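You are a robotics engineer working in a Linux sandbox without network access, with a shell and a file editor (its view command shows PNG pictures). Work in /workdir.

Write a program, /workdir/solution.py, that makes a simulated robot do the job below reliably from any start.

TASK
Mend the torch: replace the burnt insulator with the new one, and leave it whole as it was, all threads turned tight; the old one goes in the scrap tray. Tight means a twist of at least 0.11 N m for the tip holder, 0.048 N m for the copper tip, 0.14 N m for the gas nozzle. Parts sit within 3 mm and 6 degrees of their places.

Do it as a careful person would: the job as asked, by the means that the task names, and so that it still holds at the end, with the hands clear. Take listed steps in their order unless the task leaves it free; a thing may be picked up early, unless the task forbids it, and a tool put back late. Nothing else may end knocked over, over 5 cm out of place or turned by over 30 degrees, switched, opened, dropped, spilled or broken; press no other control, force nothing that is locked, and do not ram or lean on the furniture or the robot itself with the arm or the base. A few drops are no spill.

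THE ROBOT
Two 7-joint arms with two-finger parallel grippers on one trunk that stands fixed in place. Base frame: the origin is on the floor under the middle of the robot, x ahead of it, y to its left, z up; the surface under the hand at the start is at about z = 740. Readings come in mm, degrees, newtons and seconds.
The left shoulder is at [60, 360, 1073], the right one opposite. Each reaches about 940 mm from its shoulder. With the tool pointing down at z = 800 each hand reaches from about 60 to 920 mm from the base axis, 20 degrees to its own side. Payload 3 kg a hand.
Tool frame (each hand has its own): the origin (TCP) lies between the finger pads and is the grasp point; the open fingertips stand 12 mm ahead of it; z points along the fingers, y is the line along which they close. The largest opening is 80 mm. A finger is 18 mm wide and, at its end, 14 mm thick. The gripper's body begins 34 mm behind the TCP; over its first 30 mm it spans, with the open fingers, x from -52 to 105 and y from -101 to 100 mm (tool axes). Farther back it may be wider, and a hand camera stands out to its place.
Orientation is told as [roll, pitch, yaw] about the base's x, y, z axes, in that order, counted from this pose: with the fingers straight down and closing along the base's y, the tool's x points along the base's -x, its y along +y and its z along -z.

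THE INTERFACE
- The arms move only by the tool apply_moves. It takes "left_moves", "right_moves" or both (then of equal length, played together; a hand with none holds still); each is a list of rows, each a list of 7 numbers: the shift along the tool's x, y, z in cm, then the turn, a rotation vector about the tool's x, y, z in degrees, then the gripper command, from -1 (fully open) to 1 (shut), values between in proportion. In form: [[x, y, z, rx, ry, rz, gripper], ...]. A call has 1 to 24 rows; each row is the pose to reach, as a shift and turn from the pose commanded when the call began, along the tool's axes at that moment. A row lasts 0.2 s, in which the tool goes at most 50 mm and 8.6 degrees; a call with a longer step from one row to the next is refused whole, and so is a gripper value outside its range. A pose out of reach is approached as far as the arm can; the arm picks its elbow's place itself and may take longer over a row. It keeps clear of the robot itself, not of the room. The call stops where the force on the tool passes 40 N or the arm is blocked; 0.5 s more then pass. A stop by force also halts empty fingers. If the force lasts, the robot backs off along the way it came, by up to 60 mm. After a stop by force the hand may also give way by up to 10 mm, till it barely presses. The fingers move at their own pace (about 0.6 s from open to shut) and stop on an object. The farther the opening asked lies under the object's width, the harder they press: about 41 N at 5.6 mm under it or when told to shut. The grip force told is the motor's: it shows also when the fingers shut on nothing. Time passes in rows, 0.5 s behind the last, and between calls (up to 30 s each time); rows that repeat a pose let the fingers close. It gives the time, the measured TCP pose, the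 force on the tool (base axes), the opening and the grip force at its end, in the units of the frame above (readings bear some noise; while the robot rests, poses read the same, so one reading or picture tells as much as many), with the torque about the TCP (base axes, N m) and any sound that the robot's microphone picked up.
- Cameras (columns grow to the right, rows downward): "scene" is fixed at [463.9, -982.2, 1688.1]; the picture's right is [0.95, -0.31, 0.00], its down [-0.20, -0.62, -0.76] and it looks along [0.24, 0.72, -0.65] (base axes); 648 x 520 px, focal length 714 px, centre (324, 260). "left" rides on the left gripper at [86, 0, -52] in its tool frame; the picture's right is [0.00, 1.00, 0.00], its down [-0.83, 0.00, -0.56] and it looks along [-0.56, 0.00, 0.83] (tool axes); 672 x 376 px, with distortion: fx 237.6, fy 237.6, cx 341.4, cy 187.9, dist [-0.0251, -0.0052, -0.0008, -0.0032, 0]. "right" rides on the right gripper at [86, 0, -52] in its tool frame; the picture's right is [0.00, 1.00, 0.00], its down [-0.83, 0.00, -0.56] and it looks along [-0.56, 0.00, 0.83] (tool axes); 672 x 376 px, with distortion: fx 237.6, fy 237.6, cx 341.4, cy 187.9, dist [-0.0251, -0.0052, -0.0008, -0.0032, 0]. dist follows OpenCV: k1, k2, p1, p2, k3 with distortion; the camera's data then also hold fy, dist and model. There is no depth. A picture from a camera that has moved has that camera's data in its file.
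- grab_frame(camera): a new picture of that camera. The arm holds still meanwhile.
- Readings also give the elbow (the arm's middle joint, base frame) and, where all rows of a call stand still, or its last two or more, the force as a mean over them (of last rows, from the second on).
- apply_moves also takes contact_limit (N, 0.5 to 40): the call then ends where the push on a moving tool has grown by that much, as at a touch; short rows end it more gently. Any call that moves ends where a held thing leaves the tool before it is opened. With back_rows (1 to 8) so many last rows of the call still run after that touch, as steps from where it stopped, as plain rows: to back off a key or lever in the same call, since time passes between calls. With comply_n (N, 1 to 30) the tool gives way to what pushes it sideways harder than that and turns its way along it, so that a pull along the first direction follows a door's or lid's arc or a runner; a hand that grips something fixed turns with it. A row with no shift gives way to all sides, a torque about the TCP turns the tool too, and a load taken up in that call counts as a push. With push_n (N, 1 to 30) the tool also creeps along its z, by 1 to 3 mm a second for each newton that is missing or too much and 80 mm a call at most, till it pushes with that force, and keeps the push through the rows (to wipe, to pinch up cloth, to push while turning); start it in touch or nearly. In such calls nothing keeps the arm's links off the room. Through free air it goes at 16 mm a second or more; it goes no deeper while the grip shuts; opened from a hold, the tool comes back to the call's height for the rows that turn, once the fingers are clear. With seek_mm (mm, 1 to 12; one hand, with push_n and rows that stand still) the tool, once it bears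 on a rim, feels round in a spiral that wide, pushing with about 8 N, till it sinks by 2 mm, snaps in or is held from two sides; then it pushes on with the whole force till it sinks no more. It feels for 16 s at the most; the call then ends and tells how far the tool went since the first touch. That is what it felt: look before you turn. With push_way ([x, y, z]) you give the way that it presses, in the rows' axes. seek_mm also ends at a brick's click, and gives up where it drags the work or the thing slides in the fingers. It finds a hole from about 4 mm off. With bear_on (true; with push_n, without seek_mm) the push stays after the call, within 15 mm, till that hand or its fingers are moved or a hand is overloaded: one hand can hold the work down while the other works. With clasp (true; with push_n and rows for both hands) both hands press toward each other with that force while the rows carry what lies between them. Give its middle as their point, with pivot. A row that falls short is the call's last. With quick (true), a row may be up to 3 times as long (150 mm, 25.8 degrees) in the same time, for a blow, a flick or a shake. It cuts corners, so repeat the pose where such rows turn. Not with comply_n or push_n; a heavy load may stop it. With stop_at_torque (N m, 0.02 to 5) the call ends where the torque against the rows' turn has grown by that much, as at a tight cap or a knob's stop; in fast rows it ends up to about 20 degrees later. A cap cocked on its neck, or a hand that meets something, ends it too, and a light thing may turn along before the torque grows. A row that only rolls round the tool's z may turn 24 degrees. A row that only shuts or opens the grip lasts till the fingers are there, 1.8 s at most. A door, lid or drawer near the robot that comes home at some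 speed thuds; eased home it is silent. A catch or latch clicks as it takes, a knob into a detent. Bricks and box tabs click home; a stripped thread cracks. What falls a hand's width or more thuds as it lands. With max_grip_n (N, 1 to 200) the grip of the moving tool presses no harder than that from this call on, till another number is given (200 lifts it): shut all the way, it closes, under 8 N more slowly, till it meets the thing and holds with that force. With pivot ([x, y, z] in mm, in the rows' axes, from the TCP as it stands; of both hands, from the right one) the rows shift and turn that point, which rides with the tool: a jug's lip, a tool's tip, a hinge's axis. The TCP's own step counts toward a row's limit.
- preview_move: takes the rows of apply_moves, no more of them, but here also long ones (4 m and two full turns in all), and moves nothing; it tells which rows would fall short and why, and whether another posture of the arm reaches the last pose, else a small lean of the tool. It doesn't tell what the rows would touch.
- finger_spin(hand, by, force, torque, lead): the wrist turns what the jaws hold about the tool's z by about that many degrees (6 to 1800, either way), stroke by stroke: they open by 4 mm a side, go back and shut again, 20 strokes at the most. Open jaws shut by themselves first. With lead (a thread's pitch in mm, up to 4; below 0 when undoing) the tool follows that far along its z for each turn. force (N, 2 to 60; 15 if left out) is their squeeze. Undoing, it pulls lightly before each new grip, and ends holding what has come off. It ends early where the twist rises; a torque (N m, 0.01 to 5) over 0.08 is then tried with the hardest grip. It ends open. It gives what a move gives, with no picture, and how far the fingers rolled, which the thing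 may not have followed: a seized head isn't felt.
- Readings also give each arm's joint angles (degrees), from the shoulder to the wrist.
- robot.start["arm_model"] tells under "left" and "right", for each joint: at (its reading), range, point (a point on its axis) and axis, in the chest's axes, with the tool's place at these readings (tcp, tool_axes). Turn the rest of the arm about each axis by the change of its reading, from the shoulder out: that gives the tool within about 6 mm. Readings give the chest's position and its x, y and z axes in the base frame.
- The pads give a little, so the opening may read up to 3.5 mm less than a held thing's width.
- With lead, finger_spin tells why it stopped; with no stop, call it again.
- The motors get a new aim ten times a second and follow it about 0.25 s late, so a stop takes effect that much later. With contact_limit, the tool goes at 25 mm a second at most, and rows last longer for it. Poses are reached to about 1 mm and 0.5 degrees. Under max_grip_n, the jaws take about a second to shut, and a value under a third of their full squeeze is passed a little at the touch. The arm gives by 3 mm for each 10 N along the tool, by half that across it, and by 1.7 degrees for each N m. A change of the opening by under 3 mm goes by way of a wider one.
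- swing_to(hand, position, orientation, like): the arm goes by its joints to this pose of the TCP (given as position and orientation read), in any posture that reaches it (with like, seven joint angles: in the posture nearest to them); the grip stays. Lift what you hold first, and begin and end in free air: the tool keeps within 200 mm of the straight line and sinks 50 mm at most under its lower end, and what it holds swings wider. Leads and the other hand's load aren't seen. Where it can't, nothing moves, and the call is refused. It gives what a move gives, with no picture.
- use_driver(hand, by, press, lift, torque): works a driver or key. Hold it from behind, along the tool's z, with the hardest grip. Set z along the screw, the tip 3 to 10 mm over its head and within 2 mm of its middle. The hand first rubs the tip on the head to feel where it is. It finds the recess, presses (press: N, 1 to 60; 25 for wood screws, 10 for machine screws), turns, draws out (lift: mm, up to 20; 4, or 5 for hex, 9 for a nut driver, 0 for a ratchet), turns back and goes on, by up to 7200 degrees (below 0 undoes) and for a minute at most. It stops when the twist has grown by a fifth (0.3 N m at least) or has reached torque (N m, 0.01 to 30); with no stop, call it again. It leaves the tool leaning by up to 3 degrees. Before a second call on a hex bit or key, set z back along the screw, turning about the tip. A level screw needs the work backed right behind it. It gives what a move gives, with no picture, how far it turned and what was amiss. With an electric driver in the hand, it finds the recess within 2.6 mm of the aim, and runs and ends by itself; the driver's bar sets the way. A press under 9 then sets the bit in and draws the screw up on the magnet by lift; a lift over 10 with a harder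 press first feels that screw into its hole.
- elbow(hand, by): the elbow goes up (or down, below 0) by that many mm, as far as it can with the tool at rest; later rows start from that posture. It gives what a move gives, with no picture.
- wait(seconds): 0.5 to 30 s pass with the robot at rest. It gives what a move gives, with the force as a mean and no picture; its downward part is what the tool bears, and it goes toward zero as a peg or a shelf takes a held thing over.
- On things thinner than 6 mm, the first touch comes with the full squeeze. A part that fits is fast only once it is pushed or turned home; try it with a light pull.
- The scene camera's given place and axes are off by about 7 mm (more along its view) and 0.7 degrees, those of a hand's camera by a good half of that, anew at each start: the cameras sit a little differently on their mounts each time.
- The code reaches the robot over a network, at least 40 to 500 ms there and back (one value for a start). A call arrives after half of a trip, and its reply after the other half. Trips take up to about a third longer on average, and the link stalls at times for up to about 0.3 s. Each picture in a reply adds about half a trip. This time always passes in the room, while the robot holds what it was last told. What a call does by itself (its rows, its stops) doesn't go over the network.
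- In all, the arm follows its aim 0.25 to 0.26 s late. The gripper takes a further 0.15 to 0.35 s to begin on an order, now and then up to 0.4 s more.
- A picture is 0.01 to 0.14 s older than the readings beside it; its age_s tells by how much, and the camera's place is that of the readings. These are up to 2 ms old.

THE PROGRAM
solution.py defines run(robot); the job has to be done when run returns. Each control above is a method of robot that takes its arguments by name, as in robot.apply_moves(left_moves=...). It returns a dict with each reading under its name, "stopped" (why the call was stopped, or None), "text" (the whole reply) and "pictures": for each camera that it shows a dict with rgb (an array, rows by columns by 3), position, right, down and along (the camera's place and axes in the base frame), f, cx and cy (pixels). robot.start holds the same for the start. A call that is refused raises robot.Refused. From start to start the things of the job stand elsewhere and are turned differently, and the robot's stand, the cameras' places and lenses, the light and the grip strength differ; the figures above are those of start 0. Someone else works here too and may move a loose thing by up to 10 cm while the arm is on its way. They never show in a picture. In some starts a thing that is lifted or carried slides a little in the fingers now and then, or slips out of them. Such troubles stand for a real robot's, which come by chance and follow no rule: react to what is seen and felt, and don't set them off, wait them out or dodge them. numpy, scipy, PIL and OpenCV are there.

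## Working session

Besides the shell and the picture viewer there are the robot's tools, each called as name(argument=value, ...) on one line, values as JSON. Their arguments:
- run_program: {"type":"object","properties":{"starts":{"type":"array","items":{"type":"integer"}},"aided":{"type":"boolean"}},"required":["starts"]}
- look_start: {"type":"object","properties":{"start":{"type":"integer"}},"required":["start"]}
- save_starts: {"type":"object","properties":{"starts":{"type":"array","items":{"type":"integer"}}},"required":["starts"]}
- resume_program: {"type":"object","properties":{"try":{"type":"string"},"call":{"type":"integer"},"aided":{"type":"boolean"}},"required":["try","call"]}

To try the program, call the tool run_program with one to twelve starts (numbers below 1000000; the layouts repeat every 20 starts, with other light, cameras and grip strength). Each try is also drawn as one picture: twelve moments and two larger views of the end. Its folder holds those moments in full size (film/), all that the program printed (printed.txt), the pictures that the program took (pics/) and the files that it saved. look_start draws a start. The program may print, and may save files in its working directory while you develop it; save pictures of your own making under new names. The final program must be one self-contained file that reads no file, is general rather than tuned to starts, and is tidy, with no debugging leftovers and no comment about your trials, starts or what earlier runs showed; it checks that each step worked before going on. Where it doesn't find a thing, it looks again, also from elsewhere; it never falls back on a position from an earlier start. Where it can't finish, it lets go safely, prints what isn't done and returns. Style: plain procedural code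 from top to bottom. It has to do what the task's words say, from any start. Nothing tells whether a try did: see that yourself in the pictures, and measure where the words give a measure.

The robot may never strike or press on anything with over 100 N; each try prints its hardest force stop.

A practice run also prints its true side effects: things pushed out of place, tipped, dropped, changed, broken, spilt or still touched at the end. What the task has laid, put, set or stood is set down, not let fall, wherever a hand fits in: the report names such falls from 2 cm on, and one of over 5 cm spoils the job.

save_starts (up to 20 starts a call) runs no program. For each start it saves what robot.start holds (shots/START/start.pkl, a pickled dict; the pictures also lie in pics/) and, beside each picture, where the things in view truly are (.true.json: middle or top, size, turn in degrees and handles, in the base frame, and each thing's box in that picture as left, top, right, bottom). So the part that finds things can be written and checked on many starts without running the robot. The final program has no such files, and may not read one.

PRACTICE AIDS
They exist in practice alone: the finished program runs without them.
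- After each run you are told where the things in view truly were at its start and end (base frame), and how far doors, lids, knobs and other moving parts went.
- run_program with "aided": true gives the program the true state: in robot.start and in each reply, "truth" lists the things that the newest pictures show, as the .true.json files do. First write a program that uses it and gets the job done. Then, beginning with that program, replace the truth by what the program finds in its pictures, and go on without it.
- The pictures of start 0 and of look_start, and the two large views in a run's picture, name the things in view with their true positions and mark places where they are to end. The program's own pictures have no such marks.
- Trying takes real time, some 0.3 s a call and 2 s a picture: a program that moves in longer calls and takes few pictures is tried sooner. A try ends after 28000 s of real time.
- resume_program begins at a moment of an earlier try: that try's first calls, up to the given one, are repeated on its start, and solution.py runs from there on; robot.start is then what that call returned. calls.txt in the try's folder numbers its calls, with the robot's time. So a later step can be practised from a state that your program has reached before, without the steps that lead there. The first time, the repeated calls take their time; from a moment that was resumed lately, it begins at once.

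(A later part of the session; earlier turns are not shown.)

```bash
cd /workdir/src && cat d_vision.py
```

```text
# ---------------------------------------------------------------- pictures

# log(red / green) and log(blue / green), counted from the table's own, and their spread
TINTS = {'table': (0.0, 0.0, 0.08), 'plain': (0.28, -0.07, 0.08), 'pink': (0.5, -0.08, 0.08),
         'copper': (0.65, -0.45, 0.14), 'brass': (0.42, -0.75, 0.15), 'red': (1.1, -0.18, 0.2),
         'blue': (-0.28, 0.29, 0.1)}


def make_view(picture, camera):
    """A picture with its camera and, for each tint, how well each pixel fits it."""
    rgb = cv2.GaussianBlur(picture['rgb'].astype(np.float32), (0, 0), 0.7)
    red, blue = np.log((rgb[..., 0] + 4) / (rgb[..., 1] + 4)), np.log((rgb[..., 2] + 4) / (rgb[..., 1] + 4))
    light = rgb.mean(2)
    teal = (red < -0.12) & (red > -0.48) & (np.abs(blue - 0.04) < 0.16)
    table = [np.median(plane[teal]) for plane in (red, blue, light)] if teal.sum() > 500 else (-0.28, 0.04, 90.0)
    odds = {name: np.exp(-((red - table[0] - r) ** 2 + (blue - table[1] - b) ** 2) / (2 * spread ** 2))
            for name, (r, b, spread) in TINTS.items()}
    total = sum(odds.values()) + 1e-9
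    tints = {name: (value / total).astype(np.float32) for name, value in odds.items()}
    tints['white'] = tints['plain'] * np.clip((light / table[2] - 0.25) / 0.15, 0, 1)
    tints['black'] = (tints['plain'] + tints['pink']) * np.clip((0.75 - light / table[2]) / 0.2, 0, 1)
    return dict(camera=camera, rgb=rgb, tints=tints, at=np.array(picture['position'], float),
                axes=np.array([picture['right'], picture['down'], picture['along']], float),
                focal=np.array([picture['f'], picture.get('fy', picture['f'])]),
                centre=np.array([picture['cx'], picture['cy']]), dist=picture.get('dist', np.zeros(5)))


def corrected(view, fix):
    """The view with its camera shifted and turned in its own axes, and then shifted over the table."""
    return dict(view, at=view['at'] + fix[:3] @ view['axes'] + (*fix[6:], 0),
                axes=Rotation.from_rotvec(fix[3:6], degrees=True).as_matrix() @ view['axes'])


def take_picture(hand):
    return make_view(LINK['robot'].grab_frame(camera=hand)['pictures'][hand], hand)


def look(hand):
    return corrected(take_picture(hand), ARMS[hand]['fix'])


def project(view, points):
    """The pixels of points; those behind or far beside the camera land outside the picture."""
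    local = (points - view['at']) @ view['axes'].T
    depth = np.maximum(local[..., 2], 0.45 * np.hypot(local[..., 0], local[..., 1]) + 1e-6)
    x, y = local[..., 0] / depth, local[..., 1] / depth
    k1, k2, p1, p2, k3 = view['dist']
    square = x * x + y * y
    scale = 1 + square * (k1 + square * (k2 + square * k3))
    bent = np.stack([x * scale + 2 * p1 * x * y + p2 * (square + 2 * x * x),
                     y * scale + p1 * (square + 2 * y * y) + 2 * p2 * x * y], -1)
    return bent * view['focal'] + view['centre']


def sample(image, pixels):
    """The image between its pixels, and 0 outside it."""
    return map_coordinates(image, [pixels[..., 1], pixels[..., 0]], order=1)


def tint_at(view, tints, points):
    return sample(sum(view['tints'][name] for name in tints), project(view, points))


def grid(middle, reach, step):
    ticks = np.arange(-reach, reach + step / 2, step)
    x, y = np.meshgrid(ticks, ticks)
    return middle + np.stack([x.ravel(), y.ravel(), np.zeros(x.size)], 1)


def outline(name, eye, feet, axis, step=6.0):
    """Points on a part's outline as the eye sees it, and their outward normals; a set for each of the feet."""
    profile = PARTS[name]['outline']
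    toward = eye - np.reshape(feet, (-1, 3))
    high = (toward @ axis)[:, None]
    front = toward - high * axis
    far = np.linalg.norm(front, axis=1, keepdims=True) + 1e-6
    front = (front / far)[:, None]

    def circle(angles):
        return np.cos(angles)[..., None] * front + np.sin(angles)[..., None] * np.cross(axis, front)

    points, normals = [], []
    for (low, wide), (top, narrow) in zip(profile, profile[1:]):
        count = int(round((top - low) / step))
        if count:
            slope = (narrow - wide) / (top - low)
            heights = low + (top - low) * (np.arange(count) + 0.5) / count
            radii = wide + slope * (heights - low)
            angles = np.arccos(np.clip((radii + slope * (high - heights)) / far, -1, 1))
            for radial in (circle(angles), circle(-angles)):
                points.append(heights[:, None] * axis + radii[:, None] * radial)
                normals.append(radial - slope * axis)
    for (height, radius), outward in ((profile[0], -1), (profile[-1], 1)):
        arc = np.radians(np.linspace(-66, 66, max(3, int(4 * radius / step))))
        radial = circle(arc + np.pi * (outward * (high - height) > 0))
        rim = height * axis + radius * radial
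        across = np.cross(np.cross(axis, radial), toward[:, None] - rim)
        points.append(rim)
        normals.append(across * np.sign((across * (radial + outward * axis)).sum(-1, keepdims=True)))
    normals = np.concatenate(normals, 1)
    return (eye - toward)[:, None] + np.concatenate(points, 1), normals / np.linalg.norm(normals, axis=2, keepdims=True)


def contrast(view, tints, points, normals, band):
    """For each outline, from -1 to 1: do the tints fill it and end there?"""
    pixels = project(view, points)
    across = project(view, points + band * normals) - pixels
    across *= np.maximum(1, 1.5 / (np.linalg.norm(across, axis=-1, keepdims=True) + 1e-6))
    image = sum(view['tints'][name] for name in tints)
    return (sample(image, pixels - across) - sample(image, pixels + across)).mean(1)


def match(view, name, feet, axis, band=2.0):
    return contrast(view, PARTS[name]['tints'], *outline(name, view['at'], feet, axis), band)


def find_edges(view, name, foot, axis, reach):
    """The picture's edges within so many pixels of a part's outline: (pixels, normals, weights)."""
    points, normals = (rows[0] for rows in outline(name, view['at'], foot, axis, 2.0))
    pixels = project(view, points)
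    normals = project(view, points + 0.1 * normals) - pixels
    normals /= np.linalg.norm(normals, axis=1, keepdims=True)
    offsets = np.arange(-reach - 0.75, reach + 0.76, 0.25)
    probes = pixels[:, None] + offsets[:, None] * normals[:, None]
    colours = np.stack([sample(view['rgb'][..., k], probes) for k in range(3)], -1)
    change = np.linalg.norm(colours[:, 6:] - colours[:, :-6], axis=2)
    offsets = offsets[3:-3]
    peak = np.zeros(change.shape, bool)
    peak[:, 1:-1] = (change[:, 1:-1] >= change[:, 2:]) & (change[:, 1:-1] >= change[:, :-2])
    merit = peak * np.sqrt(change) * np.exp(-0.5 * (offsets / reach) ** 2)
    best, rows = merit.argmax(1), np.arange(len(pixels))
    inside = ((pixels > reach + 2) & (pixels < np.array(view['rgb'].shape[1::-1]) - reach - 3)).all(1)
    weights = inside * peak[rows, best] * np.clip((change[rows, best] - 3) / 8, 0, 1)
    return pixels + offsets[best, None] * normals, normals, weights


def fit_edges(name, scenes, guess, stiffness, reaches=(4, 2.5, 2), start=None):
    """Fit numbers so that a part's outline lies on the edges; scenes(numbers) lists (view, foot, axis).

    Gives the numbers and the share of the outline that lies on edges.
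    """
    numbers = np.array(guess if start is None else start, float)
    for reach in reaches:
        edges = [find_edges(view, name, foot, axis, reach) for view, foot, axis in scenes(numbers)]
        pixels, normals, weights = (np.concatenate(rows) for rows in zip(*edges))

        def misses(trial):
            drawn = [project(view, outline(name, view['at'], foot, axis, 2.0)[0][0]) for view, foot, axis in scenes(trial)]
            return ((np.concatenate(drawn) - pixels) * normals).sum(1)

        def costs(trial):
            return np.concatenate([weights * reach / 3 * np.arctan(misses(trial) * 3 / reach), (trial - guess) * stiffness])

        numbers = least_squares(costs, numbers, max_nfev=12).x
    return numbers, np.mean((weights > 0.2) & (np.abs(misses(numbers)) < 0.9))


def fit_camera(views):
    """The correction that puts the nozzle on the torch's axis in all these views, and how well it does so."""
    foot = WORLD['axis'] + PARTS['nozzle']['seat'] * UP
    middle = length_of('nozzle') / 2 * UP
    ticks = np.arange(-25, 26, 1.0)
    seen = []
    for view in views:
        feet = (foot + ticks[:, None, None] * view['axes'][0] + ticks[:, None] * view['axes'][1]).reshape(-1, 3)
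        seen.append(project(view, feet[np.argmax(match(view, 'nozzle', feet, UP))] + middle))
    stiffness = np.array([0.2] * 3 + [2.0] * 3 + [0.1] * 2)
    rough = least_squares(lambda fix: np.concatenate(
        [project(corrected(view, fix), foot + middle) - pixel for view, pixel in zip(views, seen)]
        + [fix * stiffness * 2]), np.zeros(8), loss='soft_l1', f_scale=2.0).x
    return fit_edges('nozzle', lambda fix: [(corrected(view, fix), foot, UP) for view in views],
                     np.zeros(8), stiffness, (6, 4, 2.5, 2), rough)


# ---------------------------------------------------------------- finding things

def table_grid(step):
    x, y = np.meshgrid(np.arange(250.0, 1100.0, step), np.arange(-550.0, 550.0, step), indexing='ij')
    return np.stack([x, y, np.full(x.shape, TABLE)], -1)


def tinted(view, tints, points, pixels=4):
    """Which of the points are seen within a few pixels of these tints."""
    image = sum(view['tints'][name] for name in tints)
    return sample(cv2.dilate(image, np.ones((2 * pixels + 1,) * 2)), project(view, points)) > 0.5


def best_two(scores):
    """The mean of the two views that score best: in the others the thing may be hidden."""
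    return np.sort(scores, axis=0)[-2:].mean(0)


def find_torch(views):
    """The foot of the torch's axis, where the nozzle stands in two views, and the bearing of its mount."""
    lift = PARTS['nozzle']['seat'] * UP
    spots = table_grid(3).reshape(-1, 3)
    spots = spots[sum(tinted(view, ['copper'], spots + lift + 40 * UP, 2) for view in views) >= 2]
    scores = best_two([match(view, 'nozzle', spots + lift, UP, 8.0) for view in views])
    if not len(spots) or scores.max() < 0.45:
        return None
    axis = spots[np.argmax(scores)]
    return axis, find_mount(views, axis)


def find_mount(views, axis):
    """The bearing in which the blue plate lies from the torch's axis."""
    plate, yaws = box_points((34, -39, 8), (147, 39, 8), 6), np.arange(-180, 180)
    places = axis + np.einsum('kij,nj->kni', Rotation.from_euler('z', yaws, degrees=True).as_matrix(), plate)
    return yaws[np.argmax(sum(tint_at(view, ['blue'], places).mean(1) for view in views))]


def tray_outline(eye, middles, yaw):
    """Like a part's outline: the foot of the walls that face the eye, and the rim of the others."""
    points, normals = [], []
    for quarter in range(4):
        outward, along = heading(yaw + 90 * quarter), heading(yaw + 90 * quarter + 90)
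        depth, half = TRAY_HALF[quarter % 2], TRAY_HALF[1 - quarter % 2]
        wall = middles + depth * outward
        wall += np.where(((eye - wall) @ outward > 0)[:, None], -4 * outward, (TRAY_RIM - TABLE) * UP)
        points += [wall + offset * along for offset in np.linspace(10 - half, half - 10, 8)]
        normals += [outward] * 8
    return np.stack(points, 1), np.array(normals)


def find_tray(views):
    """The middle and the yaw of the red tray, or None."""
    spots = table_grid(5)
    red = best_two([tint_at(view, ['red'], spots + 15 * UP) for view in views])
    middle, yaw = spots.reshape(-1, 3)[np.argmax(cv2.GaussianBlur(red, (0, 0), 8))], 0.0
    for reach, step, turns, band in ((32, 4, range(0, 180, 6), 7.0), (5, 1, range(-5, 6), 2.5)):
        middles = grid(middle, reach, step)
        scores = best_two([[contrast(view, ['red', 'pink'], *tray_outline(view['at'], middles, yaw + turn), band)
                            for turn in turns] for view in views])
        turn, index = np.unravel_index(np.argmax(scores), scores.shape)
        middle, yaw = middles[index], yaw + turns[turn]
    LINK['dbg'] = scores.max()
    return (middle, yaw) if scores.max() > 0.5 else None


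def find_card(views):
    """The leaflet's front foot and yaw: a white edge of its width, with bare table before it and at both ends."""
    step, best = 6, (0.0, None, None)
    ahead, aside = np.meshgrid(np.arange(450.0, 1250.0, 4), np.arange(-900.0, 900.0, step), indexing='ij')
    end = int((CARD_WIDTH / 2 + 40) / step)
    for yaw in np.arange(-45, 46, 1.5):
        feet = TABLE * UP + ahead[..., None] * heading(yaw) + aside[..., None] * heading(yaw + 90)
        edge = bare = 0.0
        for view in views:
            pixels = project(view, feet)
            table, white = sample(view['tints']['table'], pixels), sample(view['tints']['white'], pixels)
            edge = np.maximum(edge, sum(np.roll(table, rows, 0) * np.roll(white, -rows, 0) for rows in (1, 3)) / 2)
            bare = np.maximum(bare, np.roll(table, -4, 0))
        bare = 0.3 + 0.7 * cv2.blur(bare, (9, 1))
        scores = (cv2.blur(edge, (int(CARD_WIDTH / step), 1)) * np.roll(bare, end, 1) * np.roll(bare, -end, 1))[:-4]
        if scores.max() > best[0]:
            best = (scores.max(), feet.reshape(-1, 3)[np.argmax(scores)], yaw)
    LINK['dbg'] = best[0]
    return best[1:] if best[0] > 0.4 else None


def find_table(views):
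    """The spots with bare table all round them, and the outline of the table's top."""
    spots = table_grid(10)
    bare = (np.max([tint_at(view, ['table'], spots) for view in views], axis=0) > 0.6).astype(np.uint8)
    inner = spots[cv2.erode(bare, np.ones((11, 11)), borderValue=0) > 0]
    return inner, ConvexHull(inner[:, :2]).equations


def on_table(points):
    return (points[:, :2] @ WORLD['edges'][:, :2].T + WORLD['edges'][:, 2]).max(1) < 45


def find_part(views, name, near, reach):
    """The foot and the axis of a part within reach of a place on the table, or None."""
    feet = grid(at_height(near, TABLE), reach, 2.0)
    feet = feet[np.any([tinted(view, PARTS[name]['tints'], feet + length_of(name) / 2 * UP) for view in views], axis=0)]
    feet = feet[room(feet + 6 * UP, obstacles(skip=[name])) > radius_of(name) - 5]
    feet = feet[on_table(feet)]
    if not len(feet):
        return None
    scores = np.array([match(view, name, feet, UP) for view in views])
    best = np.argmax(best_two(scores))
    foot, clear = feet[best], [view for view, score in zip(views, scores[:, best]) if score > 0.5]
    note('find', name, foot[:2], (scores[:, best] * 100).astype(int))
    if best_two(scores)[best] < 0.55:
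        return None
    shift, _ = fit_edges(name, lambda shift: [(view, foot + (*shift, 0), UP) for view in clear], np.zeros(2), 0.3)
    return foot + (*shift, 0), UP


def find_load(view, hand):
    """How the held part has slid between the pads: along the tool's x and z, and its turn about y."""
    load, place, axes = ARMS[hand]['load'], reading(hand, 'position'), measured_axes(hand)
    name = load['name']

    def posed(x, z, turn):
        turned = Rotation.from_euler('y', turn, degrees=True).as_matrix()
        return place + (turned @ load['foot'] + np.stack([x, 0 * x, z], -1)) @ axes.T, axes @ turned @ load['axis']

    x, z = (plane.ravel() for plane in np.meshgrid(np.arange(-10.0, 11), np.arange(-8.0, 21)))
    turns = np.arange(-45, 46, 3)
    scores = np.array([match(view, name, *posed(x, z, turn), 1.5) - 0.008 * np.hypot(x, z) - 0.003 * abs(turn)
                       for turn in turns])
    turn, index = np.unravel_index(np.argmax(scores), scores.shape)
    slide, share = fit_edges(name, lambda slide: [(view, *posed(*slide))], np.zeros(3), np.array([0.5, 0.5, 0.25]),
                             start=(x[index], z[index], turns[turn]))
    LINK['dbg'] = x[index], z[index], turns[turn], scores.max(), share
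    return slide


# ---------------------------------------------------------------- looking about

def other(hand):
    return HANDS[1 - HANDS.index(hand)]


def overview():
    """Look over the table with both hands until the torch and the leaflet are found."""
    views = []
    for x, y, z, yaw, pitch in ((430, 220, 1100, 0, -20), (400, 340, 1170, -25, -25), (560, 380, 1150, -60, -15)):
        for hand in HANDS:
            move(hand, np.array([x, y * SIDE[hand], z], float), yaw * SIDE[hand], pitch, 80.0)
        views += [take_picture(hand) for hand in HANDS]
        torch, WORLD['card'] = find_torch(views), find_card(views)
        note('overview', torch, WORLD['card'], LINK['dbg'])
        if torch and WORLD['card']:
            break
    if not torch:
        raise Trouble('the torch is not to be seen')
    WORLD['axis'], WORLD['mount'] = torch
    return views


def calibrate(hand):
    """Look at the nozzle from four sides and correct the hand's camera by it; gives the pictures."""
    axis, views = WORLD['axis'], []
    ahead = facing(hand, axis)
    for lift in (0, 20):
        for turn, height, back in ((-90, 185, 25), (-30, 215, 0), (30, 180, 50), (90, 185, 25)):
            yaw = ahead + turn
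            place = axis + (height + lift) * UP - back * heading(yaw)
            pose = best_pose(hand, [(place - short * heading(ahead), yaw, 0.0, 0.05 * short)
                                    for short in range(0, 200, 15)], 80.0, obstacles(), wish=18)
            if pose:
                travel(hand, *pose[1:], gap=80.0)
                views.append(take_picture(hand))
        ARMS[hand]['fix'], share = fit_camera(views)
        note('calibrate', hand, ARMS[hand]['fix'].round(2).tolist(), share)
        if share > 0.7:
            return views
    raise Trouble('the nozzle is not seen well enough')


def shift_axis(shift):
    """Move the torch's axis, and with it all that the cameras tell."""
    WORLD['axis'] = WORLD['axis'] + (*shift[:2], 0)
    for hand in HANDS:
        ARMS[hand]['fix'][6:] += shift[:2]


def look_round(hand, near):
    """Pictures of a place from several sides, each taken only when it is asked for."""
    ahead = facing(hand, near)
    for turn, back, height in ((0, 90, 230), (70, 40, 230), (-70, 40, 230), (0, 200, 340), (-40, 130, 300), (40, 130, 300)):
        yaw = ahead + turn
        place = at_height(near, TABLE + height) - back * heading(yaw)
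        pose = best_pose(hand, [(place - short * heading(ahead), yaw, 0.0, 0.05 * short) for short in range(0, 400, 20)],
                         80.0, obstacles())
        if pose:
            travel(hand, *pose[1:], gap=None if ARMS[hand]['load'] else 80.0)
            yield look(hand)


def sight(hand, name, views=None):
    """Find a loose part where it is expected, or else from elsewhere, and note where it is."""
    near = LOOSE[name][0] if name in LOOSE else WORLD['axis']
    found = find_part(views or [look(hand)], name, near, 130 if name in LOOSE else 450)
    elsewhere = look_round(hand, near)
    while not found and (view := next(elsewhere, None)):
        found = find_part([view], name, near, 450)
    if not found:
        raise Trouble('the %s is not to be seen' % name)
    LOOSE[name] = found


def sight_tray(hand, views=None):
    found = find_tray(views or [look(hand)])
    elsewhere = look_round(hand, WORLD['tray'][0] if 'tray' in WORLD else WORLD['axis'])
    while not found and (view := next(elsewhere, None)):
        found = find_tray([view])
    if not found:
        raise Trouble('the scrap tray is not to be seen')
    note('tray', found, LINK['dbg'])
    WORLD['tray'] = found


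def survey():
    """Find all the things of the job; gives the hand that is to work on the torch."""
    views = overview()
    hand = 'left' if WORLD['axis'][1] > 25 else 'right'
    rest(hand)
    views += calibrate(other(hand))
    rest(other(hand))
    views += calibrate(hand)
    shift_axis(-ARMS[hand]['fix'][6:])
    views = [corrected(view, ARMS[view['camera']]['fix']) for view in views]
    WORLD['mount'] = find_mount(views, WORLD['axis'])
    WORLD['card'] = find_card(views) or WORLD['card']
    WORLD['table'], WORLD['edges'] = find_table(views)
    sight_tray(hand, views)
    sight(hand, 'new', views)
    note('survey', WORLD['axis'], WORLD['mount'], WORLD['card'], LOOSE)
    return hand


def sight_load(hand):
    look(hand)
```

```bash
cd /workdir && cat dev/data.py && sed -n 1,400p runs/024_start12/log.txt | cut -c1-330 | sed -n 30,175p
```

```text
import pickle, json, cv2, glob, numpy as np, os
def loadpic(f):
    d = json.load(open(f.replace('.png', '.json'))); d['rgb'] = cv2.imread(f)[..., ::-1].copy()
    for k in ('position', 'right', 'down', 'along'): d[k] = np.array(d[k])
    return d
NAMES = {'nozzle': 'gas nozzle', 'diffuser': 'gas diffuser', 'holder': 'tip holder', 'burnt': 'burnt insulator', 'new': 'new insulator'}
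def shots(run):
    out = []
    files = sorted(f for f in glob.glob(f'/workdir/runs/{run}/pics/*.png') if not os.path.basename(f).startswith('000'))
    for s, f in zip(pickle.load(open(f'/workdir/runs/{run}/shots.pkl', 'rb')), files):
        assert s['camera'] in f
        out.append(dict(s, file=f, T={t['name']: t for t in s['truth']}))
    return out
def layout(k):
    k %= 20
    return json.load(open(f'/workdir/runs/{"012" if k<10 else "013"}_start{k}/survey.json'))
import types
def sol():
    m = types.ModuleType('sol')
    src = ''.join(open('/workdir/src/' + f).read() for f in ('a_head.py', 'b_motion.py', 'c_room.py', 'd_vision.py', 'e_handle.py', 'f_torch.py'))
    open('/tmp/sol.py', 'w').write(src); exec(compile(src, '/tmp/sol.py', 'exec'), m.__dict__)
    for h in m.HANDS: m.ARMS[h] = dict(fix=np.zeros(6), load=None)
    return m
def tile(s, view, name, foot, axis, size=260):
    uv = s.project(view, s.outline(name, view['at'], foot, axis, 2.0)[0][0]); c = (uv.max(0) + uv.min(0)) / 2; k = size / max(np.ptp(uv, axis=0)) / 1.4
    M = np.array([[k, 0, size / 2 - c[0] * k], [0, k, size / 2 - c[1] * k]]); im = cv2.warpAffine(view['rgb'], M, (size, size), flags=cv2.INTER_CUBIC)
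    im = np.clip(im * 1.4, 0, 255).astype(np.uint8)
    for p in uv @ M[:, :2].T + M[:, 2]: cv2.circle(im, (int(round(p[0])), int(round(p[1]))), 1, (0, 255, 0), -1)
    return im
def sheet(ims, cols, out='/tmp/c.png'):
    ims = list(ims)
    while len(ims) % cols: ims.append(ims[0] * 0)
    cv2.imwrite(out, np.vstack([np.hstack(ims[i:i + cols]) for i in range(0, len(ims), cols)])[..., ::-1])
np.set_printoptions(precision=2, suppress=True, linewidth=200)
RUNS = ('015_start0','021_start1','021_start2','021_start6','021_start8','021_start9','021_start18')
def pose_of(s, x):
    h = x['camera']
    return np.array(x['reply'][h + '_position']), s.Rotation.from_euler('xyz', x['reply'][h + '_orientation'], degrees=True).as_matrix() @ np.diag([-1., 1, -1])
 24 63 l reach_onto_torch<feel_axis [609.7, 51.0, 865.3] [0.0, 0.1, 15.7] F[0.4, 0.1, -0.6] T-0.02 op43.9/0  
 25 64 l feel_axis [609.8, 50.9, 865.5] [-0.1, 0.1, 15.6] F[-0.6, -0.7, 0.4] T-0.01 op43.9/0  
 26 66 l set_gap<feel_axis [609.8, 50.0, 865.5] [-0.2, 0.0, 15.6] F[0.5, -1.8, 0.7] T-0.01 op27.5/39  
 27 67 l set_gap<feel_axis [609.1, 50.8, 865.5] [-0.2, 0.0, 15.6] F[1.0, -0.2, -0.5] T-0.05 op39.8/0  
 28 69 l feel_axis [610.1, 49.9, 864.8] [-0.2, 0.1, -74.7] F[-0.9, -0.4, 0.1] T-0.01 op39.8/0  
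 29 70 l set_gap<feel_axis [610.0, 49.8, 864.8] [-0.2, 0.1, -74.2] F[-0.3, -0.4, 0.9] T-0.01 op27.8/39  
 30 72 l set_gap<feel_axis [610.0, 49.7, 864.8] [-0.2, 0.1, -74.3] F[0.3, 0.9, -0.1] T0.00 op39.9/0  
   # axis [609.9  50.  740. ]
 31 76 l stroke<unscrew [610.2, 50.2, 866.2] [0.0, 0.0, 60.7] F[-0.7, 0.2, 1.2] T0.01 op28.9/39  
 32 82 l stroke<unscrew [610.0, 50.2, 867.2] [0.0, -0.1, 60.9] F[-0.9, -0.1, 0.4] T-0.02 op28.9/39  
 33 88 l stroke<unscrew [610.0, 50.2, 868.3] [-0.2, -0.1, 60.7] F[3.1, 0.5, 0.5] T0.04 op28.9/39  
 34 94 l stroke<unscrew [610.4, 50.6, 869.2] [-0.1, 0.0, 60.7] F[1.7, 2.5, 0.5] T-0.01 op28.9/39  
 35 100 l stroke<unscrew [610.0, 50.0, 870.5] [0.2, 0.0, 60.7] F[-0.9, -0.2, 0.3] T0.04 op28.9/39  
 36 101 l comes_off<unscrew [609.9, 50.0, 870.5] [0.1, 0.0, 60.6] F[7.3, -4.5, -9.9] T0.01 op28.9/39  
 37 102 l comes_off<unscrew [609.9, 50.0, 870.5] [0.2, 0.0, 60.6] F[2.2, -2.6, -0.1] T0.05 op28.9/39  
 38 108 l stroke<unscrew [609.8, 49.6, 871.0] [-0.1, 0.0, 60.9] F[-0.3, -0.2, -0.5] T0.00 op28.9/40  
 39 109 l comes_off<unscrew [609.6, 49.9, 875.4] [-0.1, 0.0, 60.6] F[-0.5, 0.2, -1.5] T0.02 op28.9/38  
   # nozzle off after 1080.0
 40 114 l lift_off<unscrew [609.8, 50.2, 966.4] [-0.1, 0.0, 60.6] F[0.4, -0.1, -3.0] T0.02 op23.5/39  
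 41 PIC left sight_load | nins [576, 104, 746] y-116 t0; gdif [610, 50, 849] y-90 t0; thol [610, 50, 844] y-90 t0; ctip [610, 50, 870] y-90 t0; gnoz [608, 51, 920] y-88 t3; bins [610, 50, 824] y-90 t0; stra [452, 168, 755] y99 t0
   # SLID nozzle [ 0.5  2.2 28.9] 3 pic 41
 42 116 l travel<park [609.5, 50.4, 979.1] [0.0, 0.0, 60.6] F[-0.7, -0.1, -0.7] T-0.02 op23.5/39  
 43 118 l travel<park [689.8, 189.4, 979.5] [0.2, 0.0, -20.0] F[-0.2, 0.2, -1.3] T0.03 op23.5/39  
 44 120 l travel<park [690.3, 190.6, 829.4] [0.3, 0.0, -19.8] F[0.0, -0.1, -2.7] T-0.06 op23.5/39  
 45 PIC left sight_load<park | nins [576, 104, 746] y-116 t0; thol [610, 50, 844] y-90 t0; ctip [610, 50, 870] y-90 t0; gnoz [691, 193, 784] y-169 t4; bins [610, 50, 824] y-90 t0; stra [452, 168, 755] y99 t0
   # SLID nozzle [ 0.4  2.5 27.9] 4 pic 45
 46 122 l set_down<park [690.9, 190.7, 828.0] [0.3, 0.0, -19.8] F[0.7, -0.3, -0.1] T0.02 op23.5/39 row 2 : F changed by as much as was asked; the commanded pos 
 47 123 l lower_until_touch<set_down<park [689.3, 190.7, 828.0] [0.3, 0.0, -19.8] F[-0.3, 1.2, 0.1] T-0.02 op23.5/39 row 3 : F changed by as much as was asked; the commanded pos 
 48 125 l set_gap<let_go<set_down [689.3, 190.7, 828.0] [0.2, 0.0, -19.8] F[-0.1, 1.0, -0.3] T0.01 op40.5/0  
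 49 127 l let_go<set_down<park [688.4, 190.2, 890.0] [0.3, 0.0, -19.8] F[0.9, -0.7, -0.8] T0.05 op40.5/0  
 50 PIC left sight<park | nins [576, 104, 746] y-116 t0; gdif [610, 50, 849] y-90 t0; thol [610, 50, 844] y-90 t0; ctip [610, 50, 870] y-90 t0; gnoz [691, 195, 781] y-169 t0; bins [610, 50, 824] y-90 t0; stra [452, 168, 755] y99 t0
   # find nozzle [694. 194.] [60]
 51 128 l travel<reach_onto_torch<pull_off [689.2, 191.0, 920.3] [0.3, 0.0, -19.8] F[0.4, -0.1, -1.0] T-0.02 op40.5/0  
 52 130 l travel<reach_onto_torch<pull_off [610.9, 49.3, 918.8] [0.2, 0.0, -29.2] F[-0.4, 0.8, -0.2] T0.00 op36.4/0  
 53 131 l travel<reach_onto_torch<pull_off [611.0, 49.6, 917.9] [0.0, 0.0, -29.2] F[0.3, -0.5, 0.5] T-0.01 op36.4/0  
 54 132 l settle<reach_onto_torch<pull_off [610.2, 50.1, 919.3] [0.0, 0.0, -29.2] F[0.7, -0.6, 0.0] T-0.02 op36.4/0  
 55 135 l reach_onto_torch<pull_off [609.6, 50.8, 857.5] [0.0, 0.0, -29.2] F[-0.3, -0.1, -0.1] T0.02 op36.4/0  
 56 137 l set_gap<pull_off [609.7, 50.4, 857.4] [0.0, 0.0, -29.2] F[1.0, 0.3, 0.3] T-0.02 op19.8/28  
 57 141 l lift_off<pull_off [609.2, 49.8, 922.3] [0.0, 0.0, -29.2] F[0.1, 0.4, -0.2] T0.00 op19.8/27  
 58 PIC left sight_load | nins [576, 104, 746] y-116 t0; gdif [610, 49, 914] y-90 t0; thol [610, 50, 844] y-90 t0; ctip [610, 50, 870] y-90 t0; gnoz [691, 195, 781] y-169 t0; bins [610, 50, 824] y-90 t0; stra [452, 168, 755] y99 t0
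 59 142 l travel<park [608.3, 49.2, 935.0] [0.0, 0.1, -29.2] F[0.0, -0.5, -0.9] T-0.03 op19.8/27  
 60 145 l travel<park [430.0, -39.3, 934.5] [-0.2, -0.1, -52.2] F[0.2, -1.6, -0.6] T0.03 op19.8/27  
 61 147 l travel<park [430.9, -38.3, 784.8] [-0.2, -0.1, -52.2] F[-0.5, 0.0, 0.3] T-0.02 op19.8/27  
 62 PIC left sight_load<park | nins [576, 104, 746] y-116 t0; gdif [431, -39, 777] y-113 t0; ctip [610, 50, 870] y-90 t0; gnoz [691, 195, 781] y-169 t0; stra [452, 168, 755] y99 t0
 63 149 l set_down<park [429.6, -39.5, 763.5] [-0.2, -0.1, -52.2] F[-0.2, -0.2, 0.0] T0.01 op19.8/26  
 64 152 l lower_until_touch<set_down<park [429.6, -39.8, 755.4] [-0.2, -0.1, -52.2] F[0.8, -0.1, 0.2] T0.03 op19.8/27 row 9 : F changed by as much as was asked; the commanded pos 
 65 153 l set_gap<let_go<set_down [429.6, -39.8, 755.4] [-0.2, -0.1, -52.2] F[0.0, -0.3, -0.1] T0.02 op31.6/0  
 66 154 l let_go<set_down<park [429.2, -39.2, 793.8] [-0.2, -0.1, -52.2] F[0.0, -0.2, 0.9] T-0.01 op31.6/0  
 67 PIC left sight<park | nins [576, 104, 746] y-116 t0; gdif [430, -40, 747] y-114 t0; ctip [610, 50, 870] y-90 t0; gnoz [691, 195, 781] y-169 t0; stra [452, 168, 755] y99 t0
   # find diffuser [430. -40.] [93]
 68 156 l travel<reach_onto_torch<unscrew [429.6, -38.8, 912.4] [-0.2, -0.2, -52.2] F[-0.1, -0.3, -0.1] T-0.02 op31.6/0  
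 69 159 l travel<reach_onto_torch<unscrew [609.5, 51.5, 920.9] [0.1, 0.1, -119.6] F[-1.0, 0.5, -0.8] T0.04 op28.5/0  
 70 162 l reach_onto_torch<unscrew [609.6, 49.8, 856.4] [0.1, 0.1, -119.4] F[-1.0, -1.1, 0.1] T0.00 op28.5/0  
 71 166 l stroke<unscrew [610.4, 50.7, 857.3] [0.0, 0.0, 60.9] F[2.7, 1.4, 0.2] T0.04 op12.3/38  
 72 172 l stroke<unscrew [610.0, 49.9, 857.4] [0.0, 0.1, 60.6] F[0.0, -0.9, 0.2] T0.05 op12.2/39  
 73 178 l stroke<unscrew [609.8, 49.6, 858.3] [-0.1, 0.0, 60.5] F[-1.0, 0.2, 2.9] T0.02 op12.2/39  
 74 184 l stroke<unscrew [609.9, 50.1, 858.9] [-0.1, 0.2, 60.7] F[0.0, -0.9, -0.8] T0.03 op12.2/39  
 75 190 l stroke<unscrew [610.0, 50.2, 859.7] [0.0, 0.0, 60.7] F[1.0, 0.7, 0.3] T-0.02 op12.2/39  
 76 196 l stroke<unscrew [609.9, 49.8, 860.4] [-0.2, -0.1, 60.8] F[2.2, 0.2, -0.9] T0.01 op12.2/39  
 77 203 l stroke<unscrew [610.0, 49.9, 860.6] [0.1, 0.0, 60.6] F[0.1, -0.3, -2.6] T0.01 op12.2/39  
 78 204 l comes_off<unscrew [610.0, 49.9, 860.7] [0.1, 0.0, 60.5] F[2.5, -2.1, -14.5] T0.04 op12.2/39  
 79 205 l comes_off<unscrew [610.0, 49.9, 860.7] [0.1, 0.0, 60.5] F[-1.9, 1.1, -0.6] T-0.04 op12.2/39  
 80 211 l stroke<unscrew [610.0, 50.4, 863.1] [0.0, -0.1, 60.8] F[2.5, 0.9, -0.3] T0.00 op12.2/39  
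 81 213 l comes_off<unscrew [609.9, 50.4, 863.2] [0.0, -0.1, 60.7] F[5.7, 0.1, -10.3] T0.03 op12.2/39  
 82 214 l comes_off<unscrew [610.0, 50.4, 863.1] [0.0, -0.1, 60.7] F[1.9, 1.9, -0.1] T-0.01 op12.2/39  
 83 220 l stroke<unscrew [609.7, 50.6, 863.4] [-0.1, -0.1, 60.9] F[2.1, 1.0, 0.4] T0.03 op12.2/39  
 84 221 l comes_off<unscrew [609.6, 49.9, 868.5] [0.0, 0.0, 60.6] F[1.0, 0.7, -0.9] T-0.01 op12.2/39  
   # holder off after 1620.0
 85 223 l lift_off<unscrew [609.8, 49.7, 885.3] [0.0, -0.1, 60.5] F[0.7, 0.3, -0.3] T-0.01 op12.2/39  
 86 PIC left sight_load | nins [576, 104, 746] y-116 t0; thol [609, 49, 872] y95 t0; ctip [609, 49, 897] y95 t0; gnoz [691, 195, 781] y-169 t0; bins [610, 50, 824] y-90 t0; stra [452, 168, 755] y99 t0
 87 227 l travel<park [599.5, 319.6, 871.5] [0.0, 0.1, -8.8] F[0.1, -0.5, 0.3] T0.00 op12.2/39  
 88 228 l travel<park [600.3, 320.7, 795.7] [0.0, 0.0, -9.2] F[0.2, -0.2, -0.3] T-0.02 op12.2/39  
 89 PIC left sight_load<park | nins [576, 104, 746] y-116 t0; thol [599, 321, 782] y26 t0; ctip [599, 321, 807] y26 t0; gnoz [691, 195, 781] y-169 t0; stra [452, 168, 755] y99 t0
   # SLID holder [1.6 0.3 1.7] 0 pic 89
 90 230 l set_down<park [599.2, 320.2, 773.8] [0.1, 0.1, -9.2] F[-1.0, -0.1, -1.3] T-0.02 op12.2/39  
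 91 232 l lower_until_touch<set_down<park [600.1, 319.4, 767.4] [0.1, 0.1, -9.2] F[-0.9, 0.1, 0.3] T0.02 op12.2/39 row 7 : F changed by as much as was asked; the commanded pos 
 92 234 l set_gap<let_go<set_down [600.1, 319.4, 767.4] [0.1, 0.1, -9.2] F[-0.9, -0.2, 0.9] T0.02 op24.1/0  
 93 236 l let_go<set_down<park [599.3, 318.9, 835.8] [0.1, 0.1, -9.3] F[-0.5, -0.2, -0.6] T-0.01 op24.1/0  
 94 PIC left sight<park | nins [576, 104, 746] y-116 t0; thol [599, 320, 754] y26 t0; ctip [599, 320, 780] y26 t0; gnoz [691, 195, 781] y-169 t0; bins [610, 50, 824] y-90 t0; stra [452, 168, 755] y99 t0
   # find holder [602. 320.] [95]
 95 238 l travel<reach_onto_torch<pull_off [598.3, 319.7, 851.5] [0.1, 0.1, -9.2] F[0.3, 0.2, 1.4] T0.04 op24.1/0  
 96 240 l travel<reach_onto_torch<pull_off [610.9, 51.2, 873.6] [0.4, 0.3, -29.3] F[-0.7, 0.6, -0.3] T0.00 op36.3/0  
 97 242 l reach_onto_torch<pull_off [609.8, 50.7, 833.3] [0.2, 0.1, -29.2] F[0.4, -0.3, 0.1] T0.03 op36.3/0  
 98 244 l set_gap<pull_off [609.7, 50.6, 833.6] [0.2, 0.1, -29.2] F[0.1, -0.4, 0.6] T0.02 op19.6/27  
 99 246 l lift_off<pull_off [610.1, 49.6, 876.9] [0.3, 0.1, -29.3] F[-0.3, 0.9, -0.8] T0.00 op19.6/27  
100 PIC left sight_load | nins [576, 104, 746] y-116 t0; gdif [430, -40, 747] y-114 t0; ctip [599, 320, 780] y26 t0; gnoz [691, 195, 781] y-169 t0; bins [610, 49, 867] y-90 t1; stra [452, 168, 755] y99 t0
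101 250 l travel<scrap [453.4, 167.0, 864.0] [0.1, -0.1, -16.2] F[0.8, 0.0, 0.8] T0.01 op19.6/27  
102 251 l travel<scrap [454.4, 167.7, 849.4] [0.1, -0.1, -16.2] F[0.1, -0.5, -0.1] T0.00 op19.6/26  
103 PIC left sight_tray<scrap | nins [576, 104, 746] y-116 t0; gdif [430, -40, 747] y-114 t0; thol [599, 320, 754] y26 t0; ctip [599, 320, 780] y26 t0; gnoz [691, 195, 781] y-169 t0; bins [455, 168, 840] y-77 t1; stra [452, 168, 755] y99 t0
   # tray (array([450., 168., 740.]), 98.0) 0.99490786
104 256 l set_down<scrap [453.4, 168.7, 768.4] [0.1, -0.1, -16.2] F[-0.9, -0.6, 0.5] T0.02 op19.6/27  
105 258 l lower_until_touch<set_down<scrap [453.6, 167.9, 759.5] [0.1, -0.1, -16.2] F[-0.5, 0.7, 0.4] T0.03 op19.6/26 row 10 : F changed by as much as was asked; the commanded po 
106 260 l set_gap<let_go<set_down [453.6, 167.9, 759.4] [0.1, -0.1, -15.7] F[0.2, -0.4, -0.2] T-0.02 op31.5/0  
107 261 l let_go<set_down<scrap [454.7, 169.0, 794.7] [0.1, -0.1, -15.7] F[0.0, -0.1, -0.1] T-0.03 op31.5/0  
108 PIC left scrap | nins [576, 104, 746] y-116 t0; gdif [430, -40, 747] y-114 t0; thol [599, 320, 754] y26 t0; ctip [599, 320, 780] y26 t0; gnoz [691, 195, 781] y-169 t0; bins [454, 168, 750] y-77 t0; stra [452, 168, 755] y99 t0
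109 263 l travel<pick_up<fetch [454.3, 168.8, 826.2] [0.1, -0.1, -15.8] F[-1.1, -0.1, -0.1] T0.00 op31.5/0  
110 269 l travel<pick_up<fetch [577.9, 104.5, 824.4] [0.0, -0.1, 153.7] F[-0.6, -0.9, -0.5] T0.01 op49.6/0  
111 270 l travel<pick_up<fetch [576.9, 104.4, 797.1] [0.0, -0.1, 153.7] F[0.1, 0.1, -0.3] T0.01 op49.6/0  
112 PIC left sight<pick_up<fetch | nins [576, 104, 746] y-116 t0; thol [599, 320, 754] y26 t0; ctip [599, 320, 780] y26 t0; gnoz [691, 195, 781] y-169 t0; bins [454, 168, 750] y-77 t0; stra [452, 168, 755] y99 t0
   # find new [575.1 102.6] [95]
113 272 l pick_up<fetch<put_on [576.3, 103.2, 771.1] [0.0, -0.1, 153.8] F[-0.2, 0.0, -0.7] T0.00 op36.0/0  
114 273 l pick_up<fetch<put_on [575.7, 103.2, 755.1] [0.0, -0.1, 153.8] F[-0.1, -0.7, -0.1] T0.04 op33.4/0  
115 275 l set_gap<pick_up<fetch [575.7, 103.3, 755.2] [0.0, -0.1, 153.8] F[0.2, 0.3, 0.7] T-0.02 op19.5/27  
116 276 l pick_up<fetch<put_on [574.9, 103.6, 784.7] [0.0, -0.1, 153.8] F[0.5, 0.5, 0.1] T-0.01 op19.5/26  
117 PIC left sight_load<pick_up<fetch | nins [575, 104, 776] y-116 t0; thol [599, 320, 754] y26 t0; ctip [599, 320, 780] y26 t0; gnoz [691, 195, 781] y-169 t0; bins [454, 168, 750] y-77 t0; stra [452, 168, 755] y99 t0
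118 278 l travel<slide_on<put_on [574.6, 103.6, 875.7] [0.0, -0.1, 153.8] F[-0.1, -0.2, 0.3] T-0.02 op19.5/26  
119 284 l travel<slide_on<put_on [609.2, 50.3, 875.5] [-0.1, 0.0, -29.5] F[0.3, -0.5, 0.1] T0.01 op19.6/23  
120 PIC left sight_load<slide_on<put_on | nins [609, 50, 866] y43 t0; gdif [430, -40, 747] y-114 t0; ctip [599, 320, 780] y26 t0; gnoz [691, 195, 781] y-169 t0; stra [452, 168, 755] y99 t0
121 286 l slide_on<put_on [609.5, 50.1, 857.1] [-0.2, 0.0, -29.6] F[-0.4, 1.3, 0.5] T0.00 op19.6/24  
122 289 l lower_until_touch<slide_on<put_on [610.2, 49.9, 833.9] [-0.1, 0.0, -29.6] F[0.3, 1.1, 0.8] T0.03 op19.6/24 row 14 : F changed by as much as was asked; the commanded po 
   # new foot at 818.7 for 818.0
123 PIC left slide_on<put_on | nins [610, 50, 824] y43 t0; gdif [430, -40, 747] y-114 t0; ctip [599, 320, 780] y26 t0; gnoz [691, 195, 781] y-169 t0; stra [452, 168, 755] y99 t0
124 291 l set_gap<let_go<put_on [610.3, 49.9, 833.9] [-0.1, 0.0, -29.6] F[0.2, -0.6, -1.6] T0.04 op32.1/0  
125 293 l let_go<put_on [609.3, 49.9, 869.7] [-0.1, 0.0, -29.6] F[-0.1, 1.0, -0.5] T0.03 op32.1/0  
126 PIC left put_on | nins [610, 50, 824] y43 t0; gdif [430, -40, 747] y-114 t0; ctip [599, 320, 780] y26 t0; gnoz [691, 195, 781] y-169 t0; stra [452, 168, 755] y99 t0
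127 295 l travel<pick_up<fetch [600.3, 319.4, 870.6] [-0.2, 0.2, -4.3] F[-0.2, -0.2, 0.6] T-0.01 op42.2/0  
128 296 l travel<pick_up<fetch [599.7, 319.7, 842.3] [0.0, 0.2, -4.2] F[0.5, -0.2, -0.1] T0.01 op42.2/0  
129 PIC left sight<pick_up<fetch | nins [610, 50, 824] y43 t0; thol [599, 320, 754] y26 t0; ctip [599, 320, 780] y26 t0; gnoz [691, 195, 781] y-169 t0; stra [452, 168, 755] y99 t0
   # find holder [600.7 319.8] [97]
130 298 l pick_up<fetch<screw_on [598.5, 319.1, 817.4] [0.1, -0.3, -4.3] F[0.3, 0.4, -0.9] T0.01 op27.7/0  
131 300 l settle<pick_up<fetch [599.4, 319.3, 816.1] [0.1, -0.3, -4.3] F[0.2, -1.0, -0.4] T0.02 op27.1/0  
132 303 l pick_up<fetch<screw_on [599.8, 319.5, 765.2] [0.1, -0.2, -4.3] F[0.4, -1.0, -0.7] T0.01 op27.1/0  
133 305 l set_gap<pick_up<fetch [599.6, 319.4, 765.4] [0.1, -0.3, -4.3] F[0.0, 0.5, -0.5] T0.03 op12.3/29  
134 306 l pick_up<fetch<screw_on [598.3, 319.2, 795.2] [0.1, -0.3, -4.3] F[-1.4, 0.1, -0.6] T0.02 op12.3/30  
135 PIC left sight_load<pick_up<fetch | nins [610, 50, 824] y43 t0; thol [598, 319, 784] y26 t0; ctip [598, 319, 809] y26 t0; gnoz [691, 195, 781] y-169 t0; stra [452, 168, 755] y99 t0
136 308 l travel<slide_on<screw_on [597.8, 319.5, 855.3] [0.0, 0.2, -4.3] F[-0.4, 0.0, -0.9] T0.00 op12.3/29  
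137 311 l travel<slide_on<screw_on [611.4, 49.7, 885.1] [0.1, 0.3, 60.3] F[0.1, 1.1, -1.1] T-0.04 op12.3/30  
138 PIC left sight_load<slide_on<screw_on | nins [610, 50, 824] y43 t0; thol [611, 49, 874] y91 t1; ctip [611, 49, 899] y91 t1; gnoz [691, 195, 781] y-169 t0; bins [454, 168, 750] y-77 t0; stra [452, 168, 755] y99 t0
139 313 l slide_on<screw_on [610.4, 50.6, 867.9] [-0.1, 0.0, 60.6] F[-0.5, 0.3, 0.1] T-0.01 op12.3/29  
140 315 l lower_until_touch<slide_on<screw_on [610.3, 50.3, 861.5] [-0.1, 0.0, 60.6] F[-0.5, 0.2, -0.1] T0.00 op12.0/30 row 5 : F changed by as much as was asked; the commanded pos 
   # holder foot at 836.1 for 836.0
141 PIC left slide_on<screw_on | nins [610, 50, 824] y43 t0; thol [610, 50, 850] y92 t0; ctip [610, 50, 876] y92 t0; gnoz [691, 195, 781] y-169 t0; bins [454, 168, 750] y-77 t0; stra [452, 168, 755] y99 t0
142 318 l screw_on [609.9, 49.7, 860.7] [0.0, 0.1, -118.9] F[-0.5, 1.0, 2.8] T-0.02 op12.0/29  
143 320 l comes_off<screw_on [609.9, 49.7, 860.8] [-0.1, 0.1, -118.7] F[2.6, -2.1, -7.5] T-0.03 op12.0/29  
144 321 l comes_off<screw_on [609.9, 49.7, 860.7] [-0.1, 0.1, -118.7] F[-1.2, 0.7, 4.3] T0.01 op12.0/30  
145 327 l stroke<screw_on [610.2, 50.0, 859.1] [0.0, 0.2, -119.5] F[0.4, -0.5, 2.2] T-0.02 op11.9/39  
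146 332 l stroke<screw_on [610.2, 50.5, 858.4] [0.0, -0.1, -119.7] F[2.8, 1.2, 0.8] T0.06 op11.9/40  
147 338 l stroke<screw_on [610.3, 50.7, 858.0] [0.1, 0.0, -119.6] F[3.6, 1.2, 1.9] T0.03 op11.9/39  
148 345 l stroke<screw_on [610.1, 50.3, 856.8] [0.0, 0.1, -119.7] F[0.4, 1.8, 3.2] T-0.02 op11.9/39  
149 351 l stroke<screw_on [610.1, 50.0, 855.9] [0.0, 0.2, -119.6] F[1.2, 1.2, 1.0] T-0.01 op11.9/39  
150 356 l stroke<screw_on [610.1, 49.9, 855.4] [0.0, 0.1, -119.6] F[1.8, 1.4, 1.7] T-0.06 op11.9/40  
151 362 l stroke<screw_on [610.1, 49.9, 854.5] [0.0, 0.0, -119.7] F[4.8, 1.5, 1.0] T-0.02 op11.9/39  
152 367 l stroke<screw_on [610.0, 49.7, 854.5] [0.0, 0.3, 60.6] F[0.1, -0.8, 0.4] T-0.03 op11.9/39 row 11 : F passed its limit at 40 N (the readings are from a 
   # holder turned 1799.9928058562978
153 PIC left screw_on | nins [610, 50, 824] y43 t0; thol [610, 50, 844] y93 t0; ctip [610, 50, 870] y93 t0; gnoz [691, 195, 781] y-169 t0; bins [454, 168, 750] y-77 t0; stra [452, 168, 755] y99 t0
154 369 l set_gap<leave_torch<tighten_holder [610.0, 49.8, 854.5] [0.0, 0.3, 60.6] F[0.4, -0.7, -0.1] T-0.03 op27.0/0  
```

```bash
cd /workdir && ls runs | tail -40; nproc; cat runs/024_start12/printed.txt | head -80
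```

```text
016_start5
016_start6
016_start7
016_start8
016_start9
017_start0
018_start0
019_start0
020_start0
021_start1
021_start12
021_start15
021_start18
021_start2
021_start3
021_start4
021_start5
021_start6
021_start7
021_start8
021_start9
022_start3
023_start10
023_start11
023_start3
023_start4
023_start5
023_start7
024_start12
024_start13
024_start14
024_start15
024_start16
024_start17
024_start19
024_start20
024_start21
024_start22
024_start24
024_start26
2
SLID nozzle [ 0.5  2.2 28.9] 3 pic 41
SLID nozzle [ 0.4  2.5 27.9] 4 pic 45
SLID holder [1.6 0.3 1.7] 0 pic 89
TROUBLE the left hand did not get through: out of reach
```

```bash
cd /workdir && sed -n 175,200p runs/024_start12/log.txt | cut -c1-600; grep -n "F passed" runs/02*/log.txt | cut -c1-300; sed -n 148,160p runs/024_start12/calls.txt | cut -c1-1500
```

```text
154 369 l set_gap<leave_torch<tighten_holder [610.0, 49.8, 854.5] [0.0, 0.3, 60.6] F[0.4, -0.7, -0.1] T-0.03 op27.0/0  
155 371 l leave_torch<tighten_holder [609.3, 50.5, 926.0] [0.0, 0.2, 60.6] F[-0.2, 0.1, -0.5] T-0.01 op27.0/0  
156 372 l travel<tighten_holder [609.4, 50.5, 932.1] [-0.1, 0.3, 60.6] F[0.6, 0.1, -0.5] T-0.02 op27.0/0  
157 375 l travel<tighten_holder [599.6, 47.7, 931.2] [-0.1, -9.8, 127.5] F[0.7, -0.3, 0.3] T0.00 op29.7/0  ['left hand out of reach, approached as far as the arm can: row 9 (row 9: joint 2, 7 at its end (1 is at the shoulder); short by 1.0 mm and 4.0 degrees)']
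   # TROUBLE the left hand did not get through: out of reach
158 PIC left  | nins [610, 50, 824] y43 t0; gdif [430, -40, 747] y-114 t0; thol [610, 50, 844] y93 t0; ctip [610, 50, 870] y93 t0; gnoz [691, 195, 781] y-169 t0; bins [454, 168, 750] y-77 t0; stra [452, 168, 755] y99 t0
159 PIC right  | nins [610, 50, 824] y43 t0; gdif [430, -40, 747] y-114 t0; thol [610, 50, 844] y93 t0; ctip [610, 50, 870] y93 t0; gnoz [691, 195, 781] y-169 t0; bins [454, 168, 750] y-77 t0; stra [452, 168, 755] y99 t0
160 PIC scene  | nins [610, 50, 824] y43 t0; gdif [430, -40, 747] y-114 t0; thol [610, 50, 844] y93 t0; ctip [610, 50, 870] y93 t0; gnoz [691, 195, 781] y-169 t0; bins [454, 168, 750] y-77 t0; stra [452, 168, 755] y99 t0
runs/024_start12/log.txt:172:152 367 l stroke<screw_on [610.0, 49.7, 854.5] [0.0, 0.3, 60.6] F[0.1, -0.8, 0.4] T-0.03 op11.9/39 row 11 : F passed its limit at 40 N (the readings are from a 
runs/024_start21/log.txt:301:273 527 r stroke<tighten_nozzle [809.1, -100.5, 864.4] [-0.3, -0.1, -55.5] F[-0.2, 0.1, 0.3] T0.02 op34.6/0 row 2 : F passed its limit at 40 N (the readings are from af 
148 344.6 s apply_moves
149 350.6 s apply_moves
150 356.5 s apply_moves
151 362.5 s apply_moves
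152 367.4 s apply_moves
153 367.6 s grab_frame
154 369.1 s apply_moves
155 370.9 s apply_moves
156 371.9 s apply_moves
157 375.0 s apply_moves
158 375.2 s grab_frame
159 375.7 s grab_frame
160 376.1 s grab_frame
```

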